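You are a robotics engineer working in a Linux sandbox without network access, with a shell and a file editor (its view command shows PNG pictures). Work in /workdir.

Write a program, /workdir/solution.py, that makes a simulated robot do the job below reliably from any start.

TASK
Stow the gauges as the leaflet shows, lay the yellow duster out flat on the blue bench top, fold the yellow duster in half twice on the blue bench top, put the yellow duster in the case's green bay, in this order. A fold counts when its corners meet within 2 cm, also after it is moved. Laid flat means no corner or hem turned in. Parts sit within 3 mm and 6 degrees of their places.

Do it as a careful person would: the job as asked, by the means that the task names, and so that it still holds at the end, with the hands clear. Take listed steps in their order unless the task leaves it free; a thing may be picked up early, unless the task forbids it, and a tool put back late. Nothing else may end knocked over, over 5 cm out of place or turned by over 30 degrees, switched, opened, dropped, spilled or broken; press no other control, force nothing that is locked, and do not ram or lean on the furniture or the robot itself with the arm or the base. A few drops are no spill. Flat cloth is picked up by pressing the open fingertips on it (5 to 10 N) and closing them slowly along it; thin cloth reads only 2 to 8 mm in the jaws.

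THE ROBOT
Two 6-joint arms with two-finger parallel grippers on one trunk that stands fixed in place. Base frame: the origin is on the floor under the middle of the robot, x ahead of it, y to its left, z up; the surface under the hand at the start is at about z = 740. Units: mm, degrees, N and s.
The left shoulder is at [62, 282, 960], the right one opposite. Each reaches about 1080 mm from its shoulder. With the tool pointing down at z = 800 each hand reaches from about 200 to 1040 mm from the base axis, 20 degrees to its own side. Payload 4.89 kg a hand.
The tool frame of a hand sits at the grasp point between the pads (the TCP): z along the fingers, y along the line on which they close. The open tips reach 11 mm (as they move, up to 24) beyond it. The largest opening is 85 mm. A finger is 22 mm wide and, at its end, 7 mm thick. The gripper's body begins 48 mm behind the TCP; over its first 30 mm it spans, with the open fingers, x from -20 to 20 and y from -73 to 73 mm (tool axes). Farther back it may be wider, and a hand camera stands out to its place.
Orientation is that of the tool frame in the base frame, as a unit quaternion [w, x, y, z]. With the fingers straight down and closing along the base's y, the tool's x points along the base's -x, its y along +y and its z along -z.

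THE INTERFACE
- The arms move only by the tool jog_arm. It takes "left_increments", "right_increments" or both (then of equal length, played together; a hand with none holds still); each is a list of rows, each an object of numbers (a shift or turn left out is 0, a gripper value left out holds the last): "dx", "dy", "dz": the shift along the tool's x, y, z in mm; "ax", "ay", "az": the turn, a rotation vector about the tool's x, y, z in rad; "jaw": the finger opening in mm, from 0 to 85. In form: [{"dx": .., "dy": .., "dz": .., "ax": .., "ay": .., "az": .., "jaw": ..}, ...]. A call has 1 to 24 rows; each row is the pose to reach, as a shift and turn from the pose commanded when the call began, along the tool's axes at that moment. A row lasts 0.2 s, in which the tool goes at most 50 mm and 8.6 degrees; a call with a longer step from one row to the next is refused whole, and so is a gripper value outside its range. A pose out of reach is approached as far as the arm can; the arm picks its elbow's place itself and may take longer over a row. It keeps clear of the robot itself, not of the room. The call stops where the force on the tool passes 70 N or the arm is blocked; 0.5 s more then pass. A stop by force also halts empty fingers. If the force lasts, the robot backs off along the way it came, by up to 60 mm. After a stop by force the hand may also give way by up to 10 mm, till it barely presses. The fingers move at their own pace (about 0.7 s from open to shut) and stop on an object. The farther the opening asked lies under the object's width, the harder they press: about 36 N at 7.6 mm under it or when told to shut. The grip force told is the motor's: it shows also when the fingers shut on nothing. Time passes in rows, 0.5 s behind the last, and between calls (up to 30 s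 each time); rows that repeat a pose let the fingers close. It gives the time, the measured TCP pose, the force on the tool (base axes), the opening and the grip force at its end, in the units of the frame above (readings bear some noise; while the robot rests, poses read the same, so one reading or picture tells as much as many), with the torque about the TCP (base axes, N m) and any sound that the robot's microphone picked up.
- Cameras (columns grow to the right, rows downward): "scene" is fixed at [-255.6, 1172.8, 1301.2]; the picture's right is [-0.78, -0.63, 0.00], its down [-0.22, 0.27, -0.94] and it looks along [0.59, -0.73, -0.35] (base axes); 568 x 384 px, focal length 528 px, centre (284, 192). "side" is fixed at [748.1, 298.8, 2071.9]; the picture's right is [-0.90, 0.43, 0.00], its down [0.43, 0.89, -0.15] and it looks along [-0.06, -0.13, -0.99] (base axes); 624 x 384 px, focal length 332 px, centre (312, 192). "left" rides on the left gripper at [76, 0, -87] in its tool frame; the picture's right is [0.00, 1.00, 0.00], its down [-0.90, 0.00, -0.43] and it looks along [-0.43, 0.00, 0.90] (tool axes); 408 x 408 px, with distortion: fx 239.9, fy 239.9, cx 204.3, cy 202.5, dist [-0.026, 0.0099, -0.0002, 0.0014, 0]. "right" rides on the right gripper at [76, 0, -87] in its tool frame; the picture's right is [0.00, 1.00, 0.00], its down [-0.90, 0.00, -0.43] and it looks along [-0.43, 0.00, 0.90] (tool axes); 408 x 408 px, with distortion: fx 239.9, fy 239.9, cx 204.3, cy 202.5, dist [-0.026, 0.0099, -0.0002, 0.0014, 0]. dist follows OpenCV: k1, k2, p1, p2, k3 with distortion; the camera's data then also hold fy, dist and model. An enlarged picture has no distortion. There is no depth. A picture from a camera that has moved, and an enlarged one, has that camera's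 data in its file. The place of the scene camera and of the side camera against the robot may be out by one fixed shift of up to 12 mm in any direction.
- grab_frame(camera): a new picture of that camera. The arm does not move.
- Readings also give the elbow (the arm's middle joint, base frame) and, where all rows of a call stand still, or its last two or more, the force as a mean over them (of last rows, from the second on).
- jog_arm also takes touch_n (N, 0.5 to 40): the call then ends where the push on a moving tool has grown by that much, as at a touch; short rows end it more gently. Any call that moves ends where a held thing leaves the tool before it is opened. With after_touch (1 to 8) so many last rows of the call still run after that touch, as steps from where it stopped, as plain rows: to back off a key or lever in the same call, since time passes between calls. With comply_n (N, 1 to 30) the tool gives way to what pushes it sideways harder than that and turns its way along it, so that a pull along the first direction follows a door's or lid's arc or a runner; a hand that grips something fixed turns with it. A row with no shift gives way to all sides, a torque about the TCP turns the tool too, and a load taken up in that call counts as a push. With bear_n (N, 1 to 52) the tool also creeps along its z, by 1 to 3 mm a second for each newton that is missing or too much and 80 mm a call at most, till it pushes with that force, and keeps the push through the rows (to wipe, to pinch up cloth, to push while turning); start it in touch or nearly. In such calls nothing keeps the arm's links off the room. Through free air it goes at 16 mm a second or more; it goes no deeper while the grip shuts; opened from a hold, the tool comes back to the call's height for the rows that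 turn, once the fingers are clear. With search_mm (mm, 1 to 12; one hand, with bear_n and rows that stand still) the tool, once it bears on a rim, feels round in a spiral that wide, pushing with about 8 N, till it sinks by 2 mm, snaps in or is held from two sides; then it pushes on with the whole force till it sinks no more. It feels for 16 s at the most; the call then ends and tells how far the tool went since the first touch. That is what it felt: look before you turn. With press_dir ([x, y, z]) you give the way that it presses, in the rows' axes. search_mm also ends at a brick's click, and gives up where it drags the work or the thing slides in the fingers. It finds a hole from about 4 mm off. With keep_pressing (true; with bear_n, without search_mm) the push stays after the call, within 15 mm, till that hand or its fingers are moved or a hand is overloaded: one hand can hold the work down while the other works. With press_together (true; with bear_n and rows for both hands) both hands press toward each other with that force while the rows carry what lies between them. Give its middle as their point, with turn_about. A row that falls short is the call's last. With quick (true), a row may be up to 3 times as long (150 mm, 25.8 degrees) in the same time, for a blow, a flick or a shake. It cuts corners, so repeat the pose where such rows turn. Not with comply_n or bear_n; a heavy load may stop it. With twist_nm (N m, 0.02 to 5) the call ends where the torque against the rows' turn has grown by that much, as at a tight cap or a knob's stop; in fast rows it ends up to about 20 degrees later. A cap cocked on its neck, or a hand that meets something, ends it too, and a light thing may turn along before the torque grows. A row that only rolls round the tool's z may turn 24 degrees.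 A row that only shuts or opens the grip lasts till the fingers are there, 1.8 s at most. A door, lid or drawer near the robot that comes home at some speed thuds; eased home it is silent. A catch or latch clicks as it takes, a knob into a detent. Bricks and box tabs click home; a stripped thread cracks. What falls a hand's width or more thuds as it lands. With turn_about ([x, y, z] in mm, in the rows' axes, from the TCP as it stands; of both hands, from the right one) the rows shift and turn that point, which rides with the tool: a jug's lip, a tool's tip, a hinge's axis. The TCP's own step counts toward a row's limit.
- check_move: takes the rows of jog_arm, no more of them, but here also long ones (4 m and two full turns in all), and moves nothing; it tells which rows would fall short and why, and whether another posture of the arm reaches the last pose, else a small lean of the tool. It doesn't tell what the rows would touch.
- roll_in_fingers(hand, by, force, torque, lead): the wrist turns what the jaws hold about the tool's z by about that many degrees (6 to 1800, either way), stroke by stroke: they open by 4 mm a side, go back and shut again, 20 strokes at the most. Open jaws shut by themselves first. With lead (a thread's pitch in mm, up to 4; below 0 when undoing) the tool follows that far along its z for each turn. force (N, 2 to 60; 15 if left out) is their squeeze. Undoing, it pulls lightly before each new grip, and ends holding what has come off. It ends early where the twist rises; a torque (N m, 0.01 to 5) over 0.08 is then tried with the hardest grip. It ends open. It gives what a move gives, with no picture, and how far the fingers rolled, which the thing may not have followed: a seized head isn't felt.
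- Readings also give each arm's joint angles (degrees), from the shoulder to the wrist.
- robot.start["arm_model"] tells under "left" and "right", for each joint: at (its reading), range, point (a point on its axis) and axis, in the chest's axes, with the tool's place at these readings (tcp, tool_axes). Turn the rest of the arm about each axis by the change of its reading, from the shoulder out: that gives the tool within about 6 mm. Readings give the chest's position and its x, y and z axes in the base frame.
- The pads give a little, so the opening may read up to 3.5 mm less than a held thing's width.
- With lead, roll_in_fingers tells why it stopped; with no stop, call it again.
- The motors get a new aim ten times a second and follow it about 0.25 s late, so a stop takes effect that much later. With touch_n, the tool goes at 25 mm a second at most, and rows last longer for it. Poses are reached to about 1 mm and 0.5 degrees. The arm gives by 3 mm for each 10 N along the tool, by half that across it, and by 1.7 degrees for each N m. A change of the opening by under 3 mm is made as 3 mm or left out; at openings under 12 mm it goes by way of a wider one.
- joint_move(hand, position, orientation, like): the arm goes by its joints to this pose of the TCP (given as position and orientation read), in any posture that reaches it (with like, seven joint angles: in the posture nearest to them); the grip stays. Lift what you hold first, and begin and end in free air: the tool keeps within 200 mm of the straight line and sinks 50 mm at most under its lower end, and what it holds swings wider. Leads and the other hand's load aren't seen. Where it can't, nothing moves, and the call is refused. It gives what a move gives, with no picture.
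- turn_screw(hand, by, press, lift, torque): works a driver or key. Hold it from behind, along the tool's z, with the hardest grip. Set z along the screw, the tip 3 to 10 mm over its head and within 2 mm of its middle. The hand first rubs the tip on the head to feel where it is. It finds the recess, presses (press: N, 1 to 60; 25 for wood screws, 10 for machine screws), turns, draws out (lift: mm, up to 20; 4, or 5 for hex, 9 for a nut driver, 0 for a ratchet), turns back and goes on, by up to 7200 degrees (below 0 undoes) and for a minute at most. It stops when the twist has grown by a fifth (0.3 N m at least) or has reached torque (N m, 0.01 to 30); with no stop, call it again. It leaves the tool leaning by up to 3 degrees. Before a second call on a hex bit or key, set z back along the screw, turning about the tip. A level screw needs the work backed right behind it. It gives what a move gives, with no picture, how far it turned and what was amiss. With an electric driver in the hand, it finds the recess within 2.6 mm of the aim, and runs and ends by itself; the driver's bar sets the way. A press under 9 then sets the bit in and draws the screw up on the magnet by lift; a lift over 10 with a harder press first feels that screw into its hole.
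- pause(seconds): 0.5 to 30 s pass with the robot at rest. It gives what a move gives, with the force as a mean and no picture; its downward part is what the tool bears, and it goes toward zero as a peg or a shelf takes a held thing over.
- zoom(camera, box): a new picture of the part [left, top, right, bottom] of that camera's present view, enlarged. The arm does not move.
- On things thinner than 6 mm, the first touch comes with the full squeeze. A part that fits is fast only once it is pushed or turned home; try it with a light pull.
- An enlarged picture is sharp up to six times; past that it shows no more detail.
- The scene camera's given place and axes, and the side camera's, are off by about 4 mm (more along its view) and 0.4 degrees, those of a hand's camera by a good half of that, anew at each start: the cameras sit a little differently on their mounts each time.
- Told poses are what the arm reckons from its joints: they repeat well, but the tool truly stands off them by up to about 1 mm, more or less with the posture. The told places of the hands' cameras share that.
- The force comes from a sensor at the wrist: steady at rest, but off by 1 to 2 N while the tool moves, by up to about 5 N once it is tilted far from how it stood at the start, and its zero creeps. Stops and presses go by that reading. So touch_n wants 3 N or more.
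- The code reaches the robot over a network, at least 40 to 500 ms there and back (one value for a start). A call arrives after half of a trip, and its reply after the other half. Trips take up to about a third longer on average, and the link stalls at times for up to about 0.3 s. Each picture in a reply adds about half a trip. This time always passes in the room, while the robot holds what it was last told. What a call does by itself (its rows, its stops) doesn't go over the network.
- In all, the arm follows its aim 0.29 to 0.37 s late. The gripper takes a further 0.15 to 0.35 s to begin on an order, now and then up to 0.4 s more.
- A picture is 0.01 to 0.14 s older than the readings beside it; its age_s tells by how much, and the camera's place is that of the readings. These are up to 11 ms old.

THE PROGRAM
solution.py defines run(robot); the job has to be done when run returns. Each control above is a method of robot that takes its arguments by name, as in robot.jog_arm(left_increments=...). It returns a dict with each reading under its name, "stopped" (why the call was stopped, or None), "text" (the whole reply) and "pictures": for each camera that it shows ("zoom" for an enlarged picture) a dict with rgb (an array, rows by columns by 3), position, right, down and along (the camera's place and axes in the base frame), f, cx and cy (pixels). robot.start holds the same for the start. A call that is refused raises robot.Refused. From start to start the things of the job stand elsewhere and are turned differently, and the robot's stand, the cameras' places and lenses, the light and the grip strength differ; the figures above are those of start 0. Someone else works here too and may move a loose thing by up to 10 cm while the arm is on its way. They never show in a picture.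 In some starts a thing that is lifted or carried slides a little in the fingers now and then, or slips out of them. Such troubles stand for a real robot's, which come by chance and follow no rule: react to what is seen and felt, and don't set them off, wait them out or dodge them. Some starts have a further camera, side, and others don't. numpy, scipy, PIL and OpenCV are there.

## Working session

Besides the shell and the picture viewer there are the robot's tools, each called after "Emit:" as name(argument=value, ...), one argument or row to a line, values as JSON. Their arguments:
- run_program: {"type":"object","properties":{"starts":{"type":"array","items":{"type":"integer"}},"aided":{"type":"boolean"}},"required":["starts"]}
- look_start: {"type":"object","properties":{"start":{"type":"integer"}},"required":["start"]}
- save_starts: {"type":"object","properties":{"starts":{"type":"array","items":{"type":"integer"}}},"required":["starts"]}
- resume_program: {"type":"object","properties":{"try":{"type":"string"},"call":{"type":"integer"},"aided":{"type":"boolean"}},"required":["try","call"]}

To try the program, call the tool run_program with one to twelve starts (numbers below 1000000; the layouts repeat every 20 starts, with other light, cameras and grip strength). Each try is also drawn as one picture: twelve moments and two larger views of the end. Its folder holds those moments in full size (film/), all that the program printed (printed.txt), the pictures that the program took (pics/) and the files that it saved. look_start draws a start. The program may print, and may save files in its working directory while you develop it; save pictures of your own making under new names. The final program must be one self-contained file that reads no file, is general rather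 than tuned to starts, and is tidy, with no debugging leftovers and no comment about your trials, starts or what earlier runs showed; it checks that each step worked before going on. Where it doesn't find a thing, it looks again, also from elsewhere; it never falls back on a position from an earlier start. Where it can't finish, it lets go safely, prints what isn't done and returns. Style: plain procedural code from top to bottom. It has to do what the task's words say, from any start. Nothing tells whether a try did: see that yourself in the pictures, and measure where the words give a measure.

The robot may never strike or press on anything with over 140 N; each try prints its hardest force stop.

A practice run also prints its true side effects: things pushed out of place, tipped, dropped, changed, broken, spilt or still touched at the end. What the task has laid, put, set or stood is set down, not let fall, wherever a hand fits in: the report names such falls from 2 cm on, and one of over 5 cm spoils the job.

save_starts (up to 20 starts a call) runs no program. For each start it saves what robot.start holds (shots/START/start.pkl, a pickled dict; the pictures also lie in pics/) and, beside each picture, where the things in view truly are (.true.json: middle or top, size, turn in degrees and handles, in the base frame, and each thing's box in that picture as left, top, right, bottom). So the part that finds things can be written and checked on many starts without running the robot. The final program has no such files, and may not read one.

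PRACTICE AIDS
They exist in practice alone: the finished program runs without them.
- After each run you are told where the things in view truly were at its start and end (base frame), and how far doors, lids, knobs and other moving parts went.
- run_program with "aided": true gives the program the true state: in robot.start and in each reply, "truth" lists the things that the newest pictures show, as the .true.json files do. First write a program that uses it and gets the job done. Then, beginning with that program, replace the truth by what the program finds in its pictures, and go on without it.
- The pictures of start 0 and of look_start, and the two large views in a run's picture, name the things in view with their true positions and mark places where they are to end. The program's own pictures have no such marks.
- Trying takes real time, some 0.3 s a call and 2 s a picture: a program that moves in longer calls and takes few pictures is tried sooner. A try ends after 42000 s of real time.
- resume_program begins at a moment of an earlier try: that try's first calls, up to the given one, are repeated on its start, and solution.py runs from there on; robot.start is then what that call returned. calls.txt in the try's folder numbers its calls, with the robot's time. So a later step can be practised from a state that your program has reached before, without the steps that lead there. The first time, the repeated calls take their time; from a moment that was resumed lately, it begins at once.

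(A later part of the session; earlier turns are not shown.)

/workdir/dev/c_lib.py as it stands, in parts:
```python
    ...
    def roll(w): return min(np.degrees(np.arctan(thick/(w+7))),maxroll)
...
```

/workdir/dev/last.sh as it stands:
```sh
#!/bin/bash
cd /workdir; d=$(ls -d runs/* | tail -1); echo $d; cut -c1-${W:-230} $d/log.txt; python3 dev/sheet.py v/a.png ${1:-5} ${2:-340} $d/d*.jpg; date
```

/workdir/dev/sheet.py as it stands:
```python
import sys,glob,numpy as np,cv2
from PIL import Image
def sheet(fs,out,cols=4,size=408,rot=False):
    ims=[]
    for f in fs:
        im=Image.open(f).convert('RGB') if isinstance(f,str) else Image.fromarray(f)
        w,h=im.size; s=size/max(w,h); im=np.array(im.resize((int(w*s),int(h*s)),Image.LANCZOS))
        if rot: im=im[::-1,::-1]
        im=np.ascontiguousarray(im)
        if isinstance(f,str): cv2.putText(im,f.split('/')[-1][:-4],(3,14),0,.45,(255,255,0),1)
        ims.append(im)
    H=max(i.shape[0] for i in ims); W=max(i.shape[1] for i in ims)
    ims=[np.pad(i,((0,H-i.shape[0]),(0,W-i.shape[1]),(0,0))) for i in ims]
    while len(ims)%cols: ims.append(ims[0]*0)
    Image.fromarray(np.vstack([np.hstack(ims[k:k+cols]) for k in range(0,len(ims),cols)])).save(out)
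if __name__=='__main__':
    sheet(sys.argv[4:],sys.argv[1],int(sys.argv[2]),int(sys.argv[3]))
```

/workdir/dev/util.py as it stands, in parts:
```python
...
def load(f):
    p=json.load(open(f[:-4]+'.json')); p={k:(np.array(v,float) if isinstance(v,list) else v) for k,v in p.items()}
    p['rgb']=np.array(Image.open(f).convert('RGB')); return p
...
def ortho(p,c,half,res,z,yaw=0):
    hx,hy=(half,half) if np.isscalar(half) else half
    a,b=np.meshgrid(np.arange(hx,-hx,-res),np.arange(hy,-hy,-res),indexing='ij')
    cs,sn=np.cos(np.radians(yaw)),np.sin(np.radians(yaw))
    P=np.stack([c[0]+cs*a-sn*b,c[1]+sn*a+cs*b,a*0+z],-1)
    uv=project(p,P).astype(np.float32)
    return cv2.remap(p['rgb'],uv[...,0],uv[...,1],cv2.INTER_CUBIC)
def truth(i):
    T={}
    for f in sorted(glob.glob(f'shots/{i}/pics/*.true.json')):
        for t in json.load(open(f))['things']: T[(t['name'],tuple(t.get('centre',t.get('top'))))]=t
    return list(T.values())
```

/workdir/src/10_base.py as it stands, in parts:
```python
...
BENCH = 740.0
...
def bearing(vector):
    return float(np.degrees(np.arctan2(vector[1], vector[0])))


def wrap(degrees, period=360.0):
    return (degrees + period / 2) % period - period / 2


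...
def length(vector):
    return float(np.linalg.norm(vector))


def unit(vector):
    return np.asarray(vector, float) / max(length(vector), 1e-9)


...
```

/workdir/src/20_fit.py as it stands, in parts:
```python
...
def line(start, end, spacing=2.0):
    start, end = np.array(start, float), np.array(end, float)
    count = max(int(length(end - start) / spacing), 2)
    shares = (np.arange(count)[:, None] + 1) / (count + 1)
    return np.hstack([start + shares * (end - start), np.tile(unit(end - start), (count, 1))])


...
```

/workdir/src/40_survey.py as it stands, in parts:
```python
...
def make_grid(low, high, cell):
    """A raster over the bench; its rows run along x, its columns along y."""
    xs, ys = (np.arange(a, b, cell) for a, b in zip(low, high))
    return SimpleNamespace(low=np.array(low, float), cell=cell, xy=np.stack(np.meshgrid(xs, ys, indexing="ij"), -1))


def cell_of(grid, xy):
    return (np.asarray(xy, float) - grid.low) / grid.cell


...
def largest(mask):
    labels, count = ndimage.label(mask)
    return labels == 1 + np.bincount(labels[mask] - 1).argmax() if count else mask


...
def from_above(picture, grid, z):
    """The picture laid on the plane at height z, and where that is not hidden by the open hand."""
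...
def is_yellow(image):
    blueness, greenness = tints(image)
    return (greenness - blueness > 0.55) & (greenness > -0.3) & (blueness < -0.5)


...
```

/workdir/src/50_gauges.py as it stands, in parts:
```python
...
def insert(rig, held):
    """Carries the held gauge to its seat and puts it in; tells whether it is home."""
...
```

```bash
cd /workdir && dev/last.sh 5 340
```

```text
runs/039_start42
[4 640s] None [-0.04 -0.5   0.09]
[5 642s] None [ 0.36  0.1  -0.61]
[6 652s] shut 6.7 [2.3, -0.2, 4.8]
[7 656s] 4.0
[8 656s] TRUTH hang {'centre': [368.0, 17.0, 863.0], 'top_z': 938.0, 'own_corners': [[367.0, 81.0, 932.0], [343.0, 70.0, 919.0], [339.0, 74.0, 928.0], [355.0, 75.0, 938.0]], 'lies_open': 0.11}
[9 662s] None [-0.8   0.65 -1.5 ]
[10 662s] TRUTH wall {'centre': [438.0, -257.0, 810.0], 'top_z': 879.0, 'own_corners': [[372.0, -270.0, 877.0], [385.0, -284.0, 862.0], [379.0, -294.0, 868.0], [378.0, -282.0, 879.0]], 'lies_open': 0.14}
[11 666s] None [ 0.2   0.1  -0.12]
[12 666s] TRUTH in {'centre': [440.0, -285.0, 764.0], 'top_z': 789.0, 'own_corners': [[371.0, -329.0, 782.0], [388.0, -338.0, 768.0], [382.0, -349.0, 771.0], [378.0, -334.0, 789.0]], 'lies_open': 0.22}
[12 666s] [3.1, -1.8, 1.6]
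[15 672s] TRUTH free {'centre': [442.0, -293.0, 759.0], 'top_z': 781.0, 'own_corners': [[381.0, -354.0, 768.0], [381.0, -348.0, 751.0], [377.0, -358.0, 766.0], [387.0, -358.0, 772.0]], 'lies_open': 0.25}
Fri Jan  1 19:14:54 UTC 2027
```

View /workdir/v/a.png

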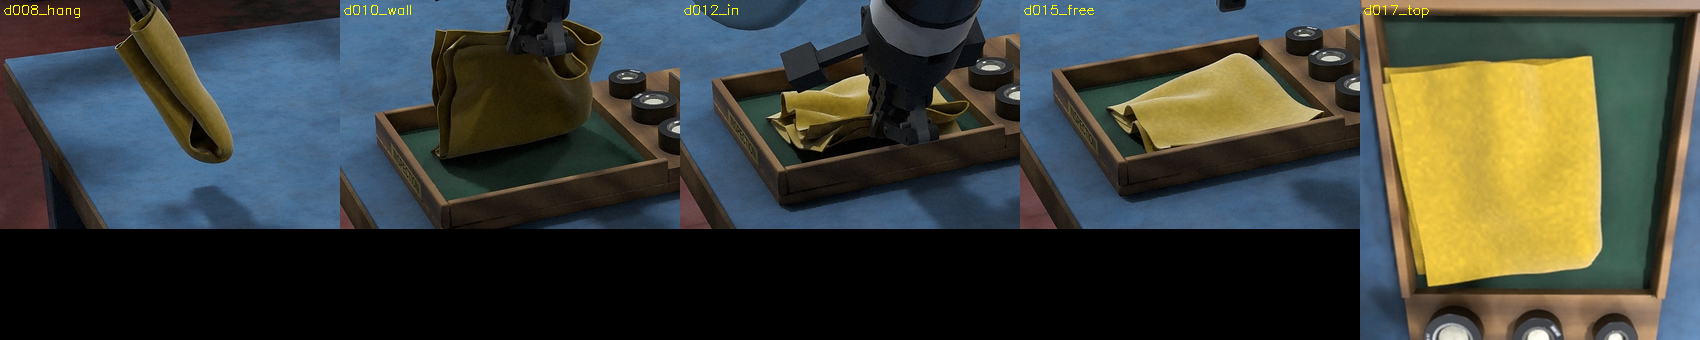

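```bash
cd /workdir
cat dev/util.py; cat dev/collect.py | head -50; python3 - <<'EOF'
import pickle,glob
for f in sorted(glob.glob('/workdir/runs/005*/data.pkl')):
    d=pickle.load(open(f,'rb')); print(f,list(d.keys()),[ (k,len(v)) for k,v in d.items() if hasattr(v,'__len__')])
EOF
```

```text
import json,numpy as np,cv2,pickle,glob
from PIL import Image
def load(f):
    p=json.load(open(f[:-4]+'.json')); p={k:(np.array(v,float) if isinstance(v,list) else v) for k,v in p.items()}
    p['rgb']=np.array(Image.open(f).convert('RGB')); return p
def project(p,P):
    q=np.asarray(P,float)-p['position']; z=q@p['along']; x=q@p['right']/z; y=q@p['down']/z
    if 'dist' in p:
        k1,k2,p1,p2,k3=p['dist']; r=x*x+y*y; s=1+k1*r+k2*r*r+k3*r**3
        x,y=x*s+2*p1*x*y+p2*(r+2*x*x),y*s+p1*(r+2*y*y)+2*p2*x*y
    return np.stack([p['cx']+p['f']*x,p['cy']+p.get('fy',p['f'])*y],-1)
def ortho(p,c,half,res,z,yaw=0):
    hx,hy=(half,half) if np.isscalar(half) else half
    a,b=np.meshgrid(np.arange(hx,-hx,-res),np.arange(hy,-hy,-res),indexing='ij')
    cs,sn=np.cos(np.radians(yaw)),np.sin(np.radians(yaw))
    P=np.stack([c[0]+cs*a-sn*b,c[1]+sn*a+cs*b,a*0+z],-1)
    uv=project(p,P).astype(np.float32)
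    return cv2.remap(p['rgb'],uv[...,0],uv[...,1],cv2.INTER_CUBIC)
def truth(i):
    T={}
    for f in sorted(glob.glob(f'shots/{i}/pics/*.true.json')):
        for t in json.load(open(f))['things']: T[(t['name'],tuple(t.get('centre',t.get('top'))))]=t
    return list(T.values())
import json, time
def run(robot):
    rig=SimpleNamespace(robot=robot,reading=robot.start,camera_fix={h:np.zeros(6) for h in HANDS})
    T={}
    def note(r):
        for t in r.get('truth') or []: T[(t['name'],tuple(t.get('centre',t.get('top'))))]=t
    note(robot.start)
    out={'survey':[],'case':[],'parts':[],'cloth':[]}
    R=downward(0,10)
    for (l,r) in (((470,450),(470,-130)),((740,450),(740,-130)),((740,130),(740,-430)),((470,130),(470,-430))):
        follow(rig,{'left':[(at_height(l,1160)-R@CAMERA_AT,R,85)],'right':[(at_height(r,1160)-R@CAMERA_AT,R,85)]})
        for h in HANDS:
            rep=robot.grab_frame(camera=h); note(rep); out['survey'].append(rep['pictures'][h])
    case=[t for t in T.values() if t['name']=='wooden case'][0]
    cloth=[t for t in T.values() if t['name']=='yellow duster'][0]
    C=np.array(case['centre'])+[100,0,5]
    D=np.array(cloth['centre'])
    follow(rig,{'left':[(at_height(D,1020),downward(),85)],'right':[(at_height(C,1020),downward(),85)]})
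    out['cloth'].append(take_closeup(rig,'left',D,190))
    for yaw in (-75,0,75):
        move(rig,'right',at_height(C,930),downward(yaw))
        out['case'].append(take_closeup(rig,'right',C,125))
    parts=sorted([t for t in T.values() if any(k in t['name'] for k in('ring','plug','vee','cyl'))],key=lambda t:t['centre'][1])
    for t in parts:
        P=np.array(t['centre']); h='right' if length(P[:2]-ARM_BASE['right'])<880 and P[1]<150 else 'left'
        if h=='left' and length(P[:2]-ARM_BASE['left'])>890: continue
        o='left' if h=='right' else 'right'
        follow(rig,{o:[(np.array([520,450 if o=='left' else -450,1020.]),downward(),85)],h:[(at_height(P,880),downward(),85)]})
        out['parts'].append((t,take_closeup(rig,h,P,70)))
    out['truth']=list(T.values())
    import pickle; pickle.dump(out,open('data.pkl','wb'))
/workdir/runs/005_start20/data.pkl ['survey', 'case', 'parts', 'cloth', 'truth'] [('survey', 8), ('case', 3), ('parts', 8), ('cloth', 1), ('truth', 14)]
/workdir/runs/005_start21/data.pkl ['survey', 'case', 'parts', 'cloth', 'truth'] [('survey', 8), ('case', 3), ('parts', 8), ('cloth', 1), ('truth', 14)]
/workdir/runs/005_start22/data.pkl ['survey', 'case', 'parts', 'cloth', 'truth'] [('survey', 8), ('case', 3), ('parts', 9), ('cloth', 1), ('truth', 14)]
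/workdir/runs/005_start27/data.pkl ['survey', 'case', 'parts', 'cloth', 'truth'] [('survey', 8), ('case', 3), ('parts', 9), ('cloth', 1), ('truth', 15)]
/workdir/runs/005_start29/data.pkl ['survey', 'case', 'parts', 'cloth', 'truth'] [('survey', 8), ('case', 3), ('parts', 9), ('cloth', 1), ('truth', 14)]
/workdir/runs/005_start36/data.pkl ['survey', 'case', 'parts', 'cloth', 'truth'] [('survey', 8), ('case', 3), ('parts', 6), ('cloth', 1), ('truth', 14)]
```

```bash
cd /workdir && cat src/40_survey.py
```

```text
# ---------------------------------------------------------------- views from above

def make_grid(low, high, cell):
    """A raster over the bench; its rows run along x, its columns along y."""
    xs, ys = (np.arange(a, b, cell) for a, b in zip(low, high))
    return SimpleNamespace(low=np.array(low, float), cell=cell, xy=np.stack(np.meshgrid(xs, ys, indexing="ij"), -1))


def cell_of(grid, xy):
    return (np.asarray(xy, float) - grid.low) / grid.cell


def read_grid(grid, values, xy):
    cells = np.round(cell_of(grid, xy)).astype(int)
    return values[np.clip(cells[..., 0], 0, values.shape[0] - 1), np.clip(cells[..., 1], 0, values.shape[1] - 1)]


def polygon_mask(grid, corners):
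    mask = np.zeros(grid.xy.shape[:2], np.uint8)
    cv2.fillConvexPoly(mask, cv2.convexHull(np.round(cell_of(grid, corners)[:, ::-1]).astype(np.int32)), 1)
    return mask > 0


def distance_to(grid, mask):
    return np.minimum(cv2.distanceTransform((~mask).astype(np.uint8), cv2.DIST_L2, 5), 1e4) * grid.cell


def largest(mask):
    labels, count = ndimage.label(mask)
    return labels == 1 + np.bincount(labels[mask] - 1).argmax() if count else mask


def fit_rectangle(points):
    """Middle, sides and the bearing of the first side of the smallest rectangle round the points."""
    middle, sides, angle = cv2.minAreaRect(points.astype(np.float32))
    return np.array(middle), np.array(sides), angle


def from_above(picture, grid, z):
    """The picture laid on the plane at height z, and where that is not hidden by the open hand."""
    points = np.dstack([grid.xy, np.full(grid.xy.shape[:2], z)])
    pixels = project(picture, points).astype(np.float32)
    rays = points - picture["position"]
    depth = np.maximum(rays @ picture["along"], 1.0)
    x, y = rays @ picture["right"] / depth, rays @ picture["down"] / depth
    seen = (pixels.min(2) > 1) & (pixels[..., 0] < picture["rgb"].shape[1] - 2) \
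        & (pixels[..., 1] < picture["rgb"].shape[0] - 2) & (np.hypot(x, y) < 1.3) \
        & ((y < 0.11) | ((np.abs(x) < 0.28) & (y < 0.6)))
    return cv2.remap(picture["rgb"], pixels, None, cv2.INTER_LINEAR), seen


def tints(image):
    """How much bluer than red, and how much greener than red, each pixel is."""
    red, green, blue = np.moveaxis(np.log(cv2.GaussianBlur(image, (0, 0), 0.7).astype(np.float32) + 12.0), 2, 0)
    return blue - red, green - red


def is_yellow(image):
    blueness, greenness = tints(image)
    return (greenness - blueness > 0.55) & (greenness > -0.3) & (blueness < -0.5)


def is_green(image):
    blueness, greenness = tints(image)
    return (greenness > 0.2) & (greenness - blueness > 0.05)


def is_blue(image, seen):
    blueness, greenness = tints(image)
    bluish = seen & (blueness > 0.1) & (blueness - greenness > 0.02) & (greenness > 0.03)
    if not bluish.any():
        return bluish
    return bluish & (blueness > 0.33 * np.median(blueness[bluish])) \
        & (image[..., 2] > 0.3 * np.median(image[..., 2][bluish]))


def map_bench(rig, pictures):
    """Notes where the bench top is, where it is bare, and where the leaflet stands on it."""
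    grid = rig.grid
    blue, sightings, yellow = (np.zeros(grid.xy.shape[:2]) for _ in range(3))
    for picture in pictures:
        image, seen = from_above(picture, grid, BENCH)
        blue += is_blue(image, seen)
        yellow += is_yellow(image) & seen
        sightings += seen
    bare = largest(ndimage.binary_opening(blue > 0.4 * np.maximum(sightings, 1), iterations=10))
    if bare.sum() * grid.cell ** 2 < 2e5:
        return False
    rig.bench = polygon_mask(grid, grid.xy[bare & ~ndimage.binary_erosion(bare)])
    rig.duster_area = ndimage.binary_opening(yellow > 0.4 * np.maximum(sightings, 1), iterations=3)
    rig.covered = rig.bench & ~ndimage.binary_opening(blue > 0, iterations=2) & (yellow == 0) & (sightings > 0)
    return True


def spot_case(rig, pictures):
    """The case's rough pose (x, y, yaw), from its green bay and the wood round it, or None."""
    grid = rig.grid
    green, wood, sightings = (np.zeros(grid.xy.shape[:2]) for _ in range(3))
    for picture in pictures:
        image, seen = from_above(picture, grid, BENCH + DECK)
        blueness, _ = tints(image)
        green += is_green(image) & seen
        wood += (blueness < -0.2) & ~is_yellow(image) & seen
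        sightings += seen
    bay = largest(ndimage.binary_opening((green > 0.5 * sightings) & rig.bench, iterations=6))
    if bay.sum() * grid.cell ** 2 < 15000:
        return None
    middle, _, angle = fit_rectangle(grid.xy[bay])
    probes = np.stack(np.meshgrid(np.arange(110.0, 220.0, 10.0), np.arange(-80.0, 81.0, 10.0)), -1).reshape(-1, 2)
    yaw = max((angle + 90.0 * k for k in range(4)), key=lambda turn: read_grid(
        grid, wood > 0.5 * sightings, middle + probes @ spin(UP, turn)[:2, :2].T).mean())
    return np.r_[middle - BAY_MIDDLE[0] * heading(yaw), wrap(yaw)]


def spot_gauges(rig, picture, grid):
    """Small things on the bench that are less blue than their surroundings."""
    z = BENCH + 25.0
    image, seen = from_above(picture, grid, z)
    eye = picture["position"]
    box = np.array([at_height(corner, top) for corner in case_corners(rig, 3.0) for top in (BENCH, BENCH + 31)])
    case = polygon_mask(grid, eye[:2] + (box[:, :2] - eye[:2]) * ((eye[2] - z) / (eye[2] - box[:, 2:])))
    beneath = eye[:2] + (grid.xy - eye[:2]) * (eye[2] - BENCH) / (eye[2] - z)
    duster = distance_to(grid, distance_to(grid, ndimage.binary_opening(is_yellow(image), iterations=3)) > 30) > 24
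    usable = seen & ~case & ~duster & read_grid(rig.grid, rig.open_bench, beneath)
    if not usable.any():
        return []
    blueness, greenness = tints(image)
    filled = np.where(usable, blueness, np.median(blueness[usable]))
    usual = cv2.medianBlur(np.clip(filled * 160, 0, 255).astype(np.uint8), int(45 / grid.cell) * 2 + 1) / 160.0
    odd = usable & (blueness < 0.55 * usual - 0.03)
    odd = ndimage.binary_fill_holes(ndimage.binary_closing(odd, iterations=int(round(3 / grid.cell))))
    labels, count = ndimage.label(ndimage.binary_opening(odd, iterations=int(round(3 / grid.cell))))
    border = distance_to(grid, ~seen) < 3 * grid.cell
    spots = []
    for label in range(1, count + 1):
        blob = labels == label
        area = blob.sum() * grid.cell ** 2
        if 110 < area < 4500 and np.ptp(grid.xy[blob], axis=0).max() < 95 and not (blob & border).any():
            red = blob & (greenness < -0.6)
            is_red = red.sum() * grid.cell ** 2 > 70
            middle = grid.xy[red if is_red else blob].mean(0)
            height = BENCH + (38.0 if is_red else 16.0 if area > 800 else 30.0)
            middle = eye[:2] + (middle - eye[:2]) * (eye[2] - height) / (eye[2] - z)
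            spots.append(SimpleNamespace(xy=middle, red=is_red, name=None, yaw=0.0, misses=0,
                                         slant=length(middle - eye[:2]) / (eye[2] - z)))
    return spots


def merge_spots(spots):
    """One spot for each thing: the one seen most nearly from above."""
    kept = []
    for spot in sorted(spots, key=lambda spot: spot.slant):
        twins = [other for other in kept if length(spot.xy - other.xy) < 27]
        if twins:
            twins[0].red |= spot.red
        else:
            kept.append(spot)
    return kept


def read_survey(rig, pictures):
    """Finds the bench, the case, the leaflet and the loose things in the pictures; tells whether it did."""
    if not map_bench(rig, pictures):
        return False
    rig.case = spot_case(rig, pictures)
    if rig.case is None:
        return False
    beside_case = rig.covered & ~polygon_mask(rig.grid, case_corners(rig, 15.0))
    rig.leaflet = largest(ndimage.binary_opening(beside_case, iterations=16))
    if rig.leaflet.any():
        rig.leaflet = polygon_mask(rig.grid, rig.grid.xy[beside_case & (distance_to(rig.grid, rig.leaflet) < 12)])
    rig.leaflet_gap = distance_to(rig.grid, rig.leaflet) - distance_to(rig.grid, ~rig.leaflet)
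    rig.open_bench = (distance_to(rig.grid, ~rig.bench) > 6) & (rig.leaflet_gap > 4)
    grid = make_grid((280.0, -680.0), (1100.0, 680.0), 1.5)
    rig.loose = merge_spots([spot for picture in pictures for spot in spot_gauges(rig, picture, grid)])
    return True


def survey(rig, shift=0.0):
    """Looks the bench over with both hands' cameras; shift moves the points of view."""
    lift(rig, HANDS, 1040.0)
    pictures = []
    for x, pitch, sides in ((470, 10, (450, -130)), (745, -3, (450, -130)), (745, -3, (130, -430)), (470, 10, (130, -430))):
        turn = downward(0.0, pitch)
        follow(rig, {hand: [(np.array([x - abs(shift) / 2, y + shift, 1160.0]) - turn @ CAMERA_AT, turn, 85.0)]
                     for hand, y in zip(HANDS, sides)})
        pictures += [take_frame(rig, hand) for hand in HANDS]
    return read_survey(rig, pictures)


def identify(picture, spot):
    """Fits the gauges' outlines round the spot; gives the name and pose of the one that fits, or None."""
    field = edge_field(picture, 1.3)
    best = (0.0, None, None)
    for name, kind in GAUGES.items():
        if (kind.shape == "plug") != spot.red:
            continue
        turns = kind.shape == "vee"
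        _, pose = search(picture, field, lambda pose: standing_outline(picture, name, pose), spot.xy, 14.0,
                         1.0 if turns else 0.5, np.arange(0.0, 180.0, 4.0) if turns else [0.0])
        outline = gauge_outline(name, bearing(picture["position"][:2] - pose[:2]) - pose[2])
        pose, _ = refine([picture], lambda x: [(picture, placed(outline, x * [1, 1, turns]))], pose, (3.0, 1.5))
        score = match(picture, field, placed(outline, pose))[0]
        if score > best[0]:
            best = (score, name, pose)
    note("identify", spot.xy, best)
    return best[1:] if best[0] > 0.62 else None
```

```bash
cd /workdir && cat > dev/heaps.py <<'EOF'
import sys; sys.path.insert(0,'dev')
from util import *
from sheet import sheet
ims=[]
for f in sorted(glob.glob('runs/005*/data.pkl')):
    d=pickle.load(open(f,'rb')); p=d['cloth'][0]
    t=[t for t in d['truth'] if 'duster' in t['name']][0]; c=np.array(t['centre'])
    im=ortho(p,c,190,0.9,745).copy()
    for k,q in enumerate(t['own_corners']):
        u,v=int((c[1]+190-q[1])/.9),int((c[0]+190-q[0])/.9); cv2.circle(im,(u,v),4,(255,0,0),1); cv2.putText(im,str(k),(u+5,v),0,.5,(255,0,0),1)
    cv2.putText(im,f[9:16],(5,410),0,.5,(255,255,255),1); ims.append(im)
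Image.fromarray(np.vstack([np.hstack(ims[:3]),np.hstack(ims[3:])])).save('v/a.png')
for i in range(20):
    t=[t for t in truth(i) if 'duster' in t['name']][0]; C=np.array(t['own_corners'])
    print(i,[int(np.linalg.norm(C[k]-C[(k+1)%4])) for k in range(4)],C[2,:2],[int(np.degrees(np.arctan2(*(C[k]-C[2])[1::-1]))) for k in (1,0,3)],t['top_z'],t['lies_open'])
EOF
python3 dev/heaps.py
```

```text
0 [106, 179, 221, 141] [651. 297.] [32, 62, 100] 785.0 0.42
1 [92, 111, 195, 51] [590. 206.] [70, 87, 102] 813.0 0.32
2 [125, 112, 246, 144] [470. 154.] [51, 85, 121] 790.0 0.42
3 [105, 122, 201, 94] [741. 236.] [77, 103, 130] 811.0 0.34
4 [74, 153, 208, 130] [628. 259.] [54, 76, 114] 789.0 0.38
5 [120, 145, 249, 158] [696. 136.] [56, 81, 119] 787.0 0.44
6 [121, 135, 254, 178] [607. 268.] [40, 69, 112] 787.0 0.45
7 [99, 129, 173, 86] [520. 304.] [36, 70, 98] 807.0 0.33
8 [105, 144, 222, 185] [664. 205.] [32, 60, 111] 787.0 0.43
9 [85, 140, 234, 185] [645. 191.] [70, 82, 131] 788.0 0.43
10 [88, 160, 249, 204] [596. 218.] [68, 91, 143] 788.0 0.5
11 [95, 138, 205, 51] [584. 254.] [61, 79, 93] 820.0 0.34
12 [120, 96, 195, 83] [516. 274.] [40, 62, 87] 808.0 0.35
13 [89, 143, 182, 173] [697. 269.] [53, 79, 135] 783.0 0.4
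14 [99, 126, 247, 170] [710. 141.] [79, 93, 135] 787.0 0.44
15 [101, 203, 220, 95] [600. 146.] [54, 80, 105] 784.0 0.42
16 [121, 150, 250, 158] [696. 254.] [33, 66, 105] 789.0 0.47
17 [114, 82, 233, 191] [550. 306.] [43, 67, 120] 787.0 0.44
18 [111, 87, 208, 107] [563. 182.] [52, 73, 104] 808.0 0.35
19 [107, 194, 215, 97] [623. 262.] [44, 74, 101] 783.0 0.38
```

View /workdir/v/a.png

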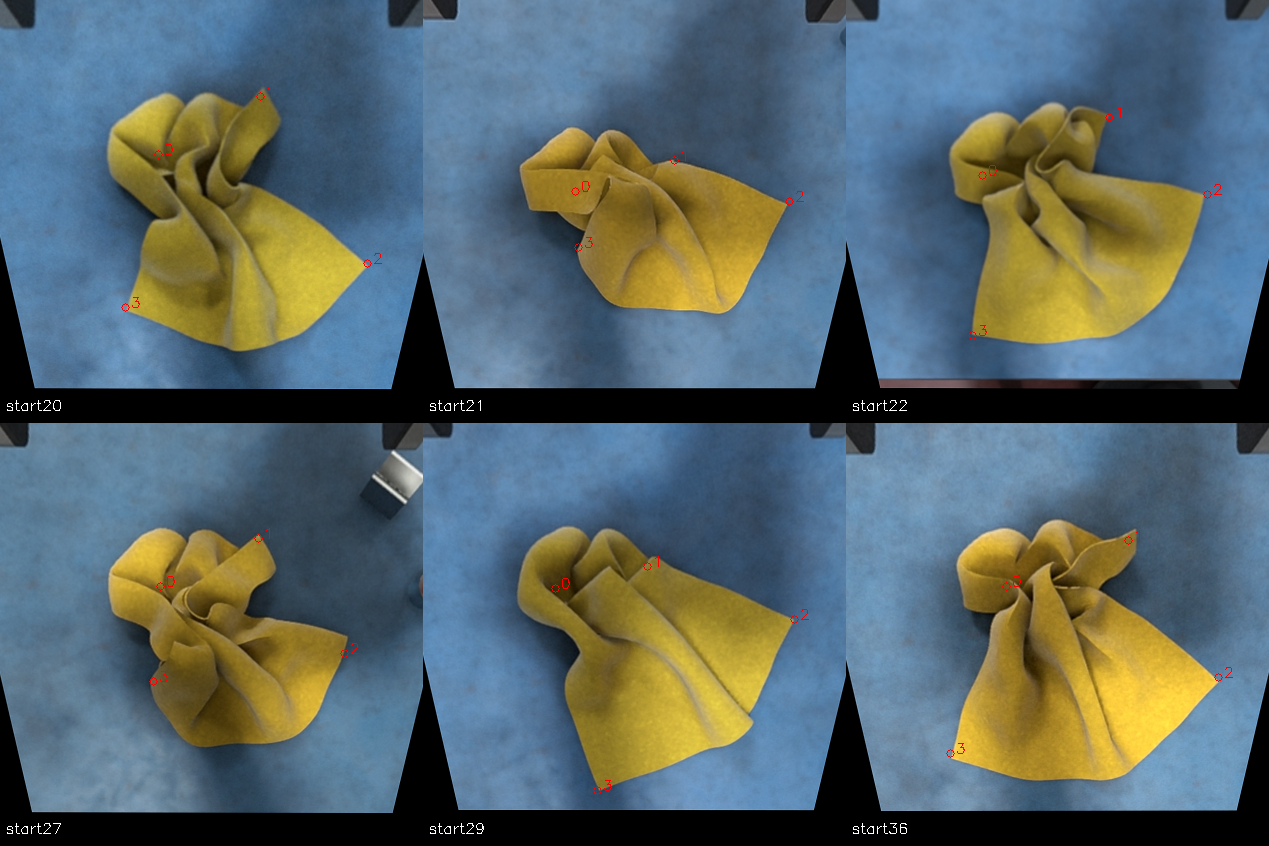

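```bash
cd /workdir
cat > src/60_outline.py <<'EOF'
# ---------------------------------------------------------------- the duster's outline

SIDE = 285.0


def left_of(direction):
    return np.array([-direction[1], direction[0]])


def trace(grid, mask):
    """The mask's outline, anticlockwise, with a point every millimetre."""
    contours, _ = cv2.findContours(mask.astype(np.uint8), cv2.RETR_EXTERNAL, cv2.CHAIN_APPROX_NONE)
    columns, rows = max(contours, key=len)[:, 0].T
    points = ndimage.gaussian_filter1d(grid.xy[rows, columns], 1.2, axis=0, mode="wrap")
    if cv2.contourArea(points.astype(np.float32), True) < 0:
        points = points[::-1]
    points = np.vstack([points, points[:1]])
    way = np.r_[0.0, np.cumsum(np.linalg.norm(np.diff(points, axis=0), axis=1))]
    return np.stack([np.interp(np.arange(0.0, way[-1] - 0.5), way, points[:, k]) for k in (0, 1)], -1)


def stretch_of(outline, first, last):
    return outline[np.arange(first, last + 1) % len(outline)]


def bends(outline, reach):
    """By how many degrees the outline turns left at each of its points."""
    ahead, behind = np.roll(outline, -reach, 0) - outline, outline - np.roll(outline, reach, 0)
    return wrap(np.degrees(np.arctan2(ahead[:, 1], ahead[:, 0]) - np.arctan2(behind[:, 1], behind[:, 0])))


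def straight_line(points):
    """A point on the line through the points, its direction, and how far the points stray from it."""
    middle = points.mean(0)
    direction = np.linalg.svd(points - middle, full_matrices=False)[2][0]
    direction = direction * np.sign(direction @ (points[-1] - points[0]))
    return middle, direction, float(np.abs((points - middle) @ left_of(direction)).max())


def free_corners(outline):
    """The sharp right angles between straight hems, in their order along the outline."""
    bend = bends(outline, 10)
    corners = []
    for index in np.flatnonzero((bend > 55) & (bend == ndimage.maximum_filter1d(bend, 31, mode="wrap"))):
        before, incoming, stray_in = straight_line(stretch_of(outline, index - 45, index - 5))
        after, outgoing, stray_out = straight_line(stretch_of(outline, index + 5, index + 45))
        if abs(wrap(bearing(outgoing) - bearing(incoming)) - 90) < 20 and max(stray_in, stray_out) < 3.0:
            xy = before + incoming * ((after - before) @ left_of(outgoing)) / (incoming @ left_of(outgoing))
            if length(xy - outline[index]) < 5.0:
                corners.append(SimpleNamespace(index=int(index), xy=xy))
    return corners


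def read_duster(picture, near):
    """The duster as the picture shows it from above, or None."""
    grid = make_grid(np.asarray(near) - 300.0, np.asarray(near) + 300.0, 1.0)
    image, seen = from_above(picture, grid, BENCH + 3.0)
    mask = ndimage.binary_fill_holes(largest(ndimage.binary_opening(is_yellow(image) & seen)))
    if mask.sum() < 3000:
        return None
    outline = trace(grid, mask)
    whole = not (ndimage.binary_dilation(mask, iterations=4) & ~ndimage.binary_erosion(seen)).any()
    return SimpleNamespace(grid=grid, mask=mask, outline=outline, corners=free_corners(outline), whole=whole,
                           area=float(mask.sum()), middle=grid.xy[mask].mean(0))


def lies_flat(duster):
    corners = np.array([corner.xy for corner in duster.corners])
    return len(corners) == 4 and duster.area > 0.93 * SIDE ** 2 \
        and np.linalg.norm(corners - np.roll(corners, 1, 0), axis=1).min() > SIDE - 16


def hem_pinch(outline, index):
    """Where to pinch the hem round that point of the outline, along which line, and how far it is from straight."""
    points = stretch_of(outline, index - 32, index + 32)
    along = unit(points[-1] - points[0])
    middle = (points[0] + points[-1]) / 2
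    return SimpleNamespace(xy=middle + 10.0 * left_of(along), along=along,
                           stray=float(np.abs((points - middle) @ left_of(along)).max()))


def hem_holds(duster):
    """Pairs of pinches on one hem, in the outline's order, each pair with its worth; the best comes first."""
    outline, count = duster.outline, len(duster.outline)
    bend = bends(outline, 15)
    holds = []
    for corner in duster.corners:
        for way in (1, -1):
            gap = min((way * (next_one.index - corner.index) - 1) % count + 1 for next_one in duster.corners)
            ahead = bend[(corner.index + way * np.arange(25, 300)) % count]
            broken = np.flatnonzero((ahead < -35) | (ahead > 75))
            run = 25 + (broken[0] if len(broken) else len(ahead))
            if 190 < gap < min(run + 25, 305):
                reach, worth = gap - 37, 400.0 + gap
            else:
                options = [(step - 12 * hem_pinch(outline, corner.index + way * step).stray, step)
                           for step in range(150, min(run - 30, 205), 3)]
                if not options:
                    continue
                worth, reach = max(options)
            pinches = [hem_pinch(outline, corner.index + way * step) for step in (37, reach)][::way]
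            if length(pinches[0].xy - pinches[1].xy) > 105:
                holds.append(SimpleNamespace(pinches=pinches, worth=worth, both_corners=worth > 400,
                                             outward=bearing(pinches[1].xy - pinches[0].xy) - 90.0))
    return sorted(holds, key=lambda hold: -hold.worth)


EOF
cat >> dev/dbg.py <<'EOF'
def draw_duster(p,d,holds=(),half=220,res=1.0):
    g=make_grid(d.middle-half,d.middle+half,res); im=from_above(p,g,BENCH+3)[0].copy()
    def px(q): return tuple(int(round(v)) for v in cell_of(g,q[:2])[::-1])
    for q in d.outline[::4]: cv2.circle(im,px(q),0,(255,0,255),-1)
    for c in d.corners: cv2.circle(im,px(c.xy),6,(255,0,0),2)
    for h,col in zip(holds,((0,255,0),(255,255,255))):
        for k in h.pinches:
            for s in (-1,1): cv2.line(im,px(k.xy+s*29.5*k.along+11*left_of(k.along)),px(k.xy+s*29.5*k.along-11*left_of(k.along)),col,3 if col[0]==0 else 1)
    return np.ascontiguousarray(im[::-1,::-1])
EOF
cat > dev/heaps.py <<'EOF'
import sys,os,glob,pickle; os.chdir('/workdir/v')
exec(''.join(open(f).read() for f in sorted(glob.glob('../src/*.py')))+open('../dev/dbg.py').read())
ims=[]
for f in sorted(glob.glob('../runs/005*/data.pkl')):
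    D=pickle.load(open(f,'rb')); p=D['cloth'][0]
    t=[t for t in D['truth'] if 'duster' in t['name']][0]; c=np.array(t['centre'])
    d=read_duster(p,c[:2]); H=hem_holds(d); C=np.array(t['own_corners'])[:,:2]
    print(f[12:19],p['rgb'].shape,d.whole,[min((k.xy-C),key=length).round(1) for k in d.corners],[(int(h.worth),int(h.outward)) for h in H])
    ims.append(draw_duster(p,d,H,170,1.1))
cv2.imwrite('a.png',np.hstack(ims)[...,::-1])
EOF
python3 dev/heaps.py
```

```text
start20 (408, 408, 3) True [array([-1.2,  2.9])] []
start21 (408, 408, 3) True [array([-2.6,  4.7])] [(162, -149)]
start22 (408, 408, 3) True [array([0.1, 4. ]), array([2.8, 1.3])] [(680, -149), (680, -149)]
start27 (408, 408, 3) True [array([15.2, -3.5])] []
start29 (408, 408, 3) True [array([0.4, 2.9]), array([ 2.6, -0.7])] []
start36 (408, 408, 3) True [array([-2.1,  1.2]), array([-3.6, -1.3])] [(677, -163), (677, -163)]
```

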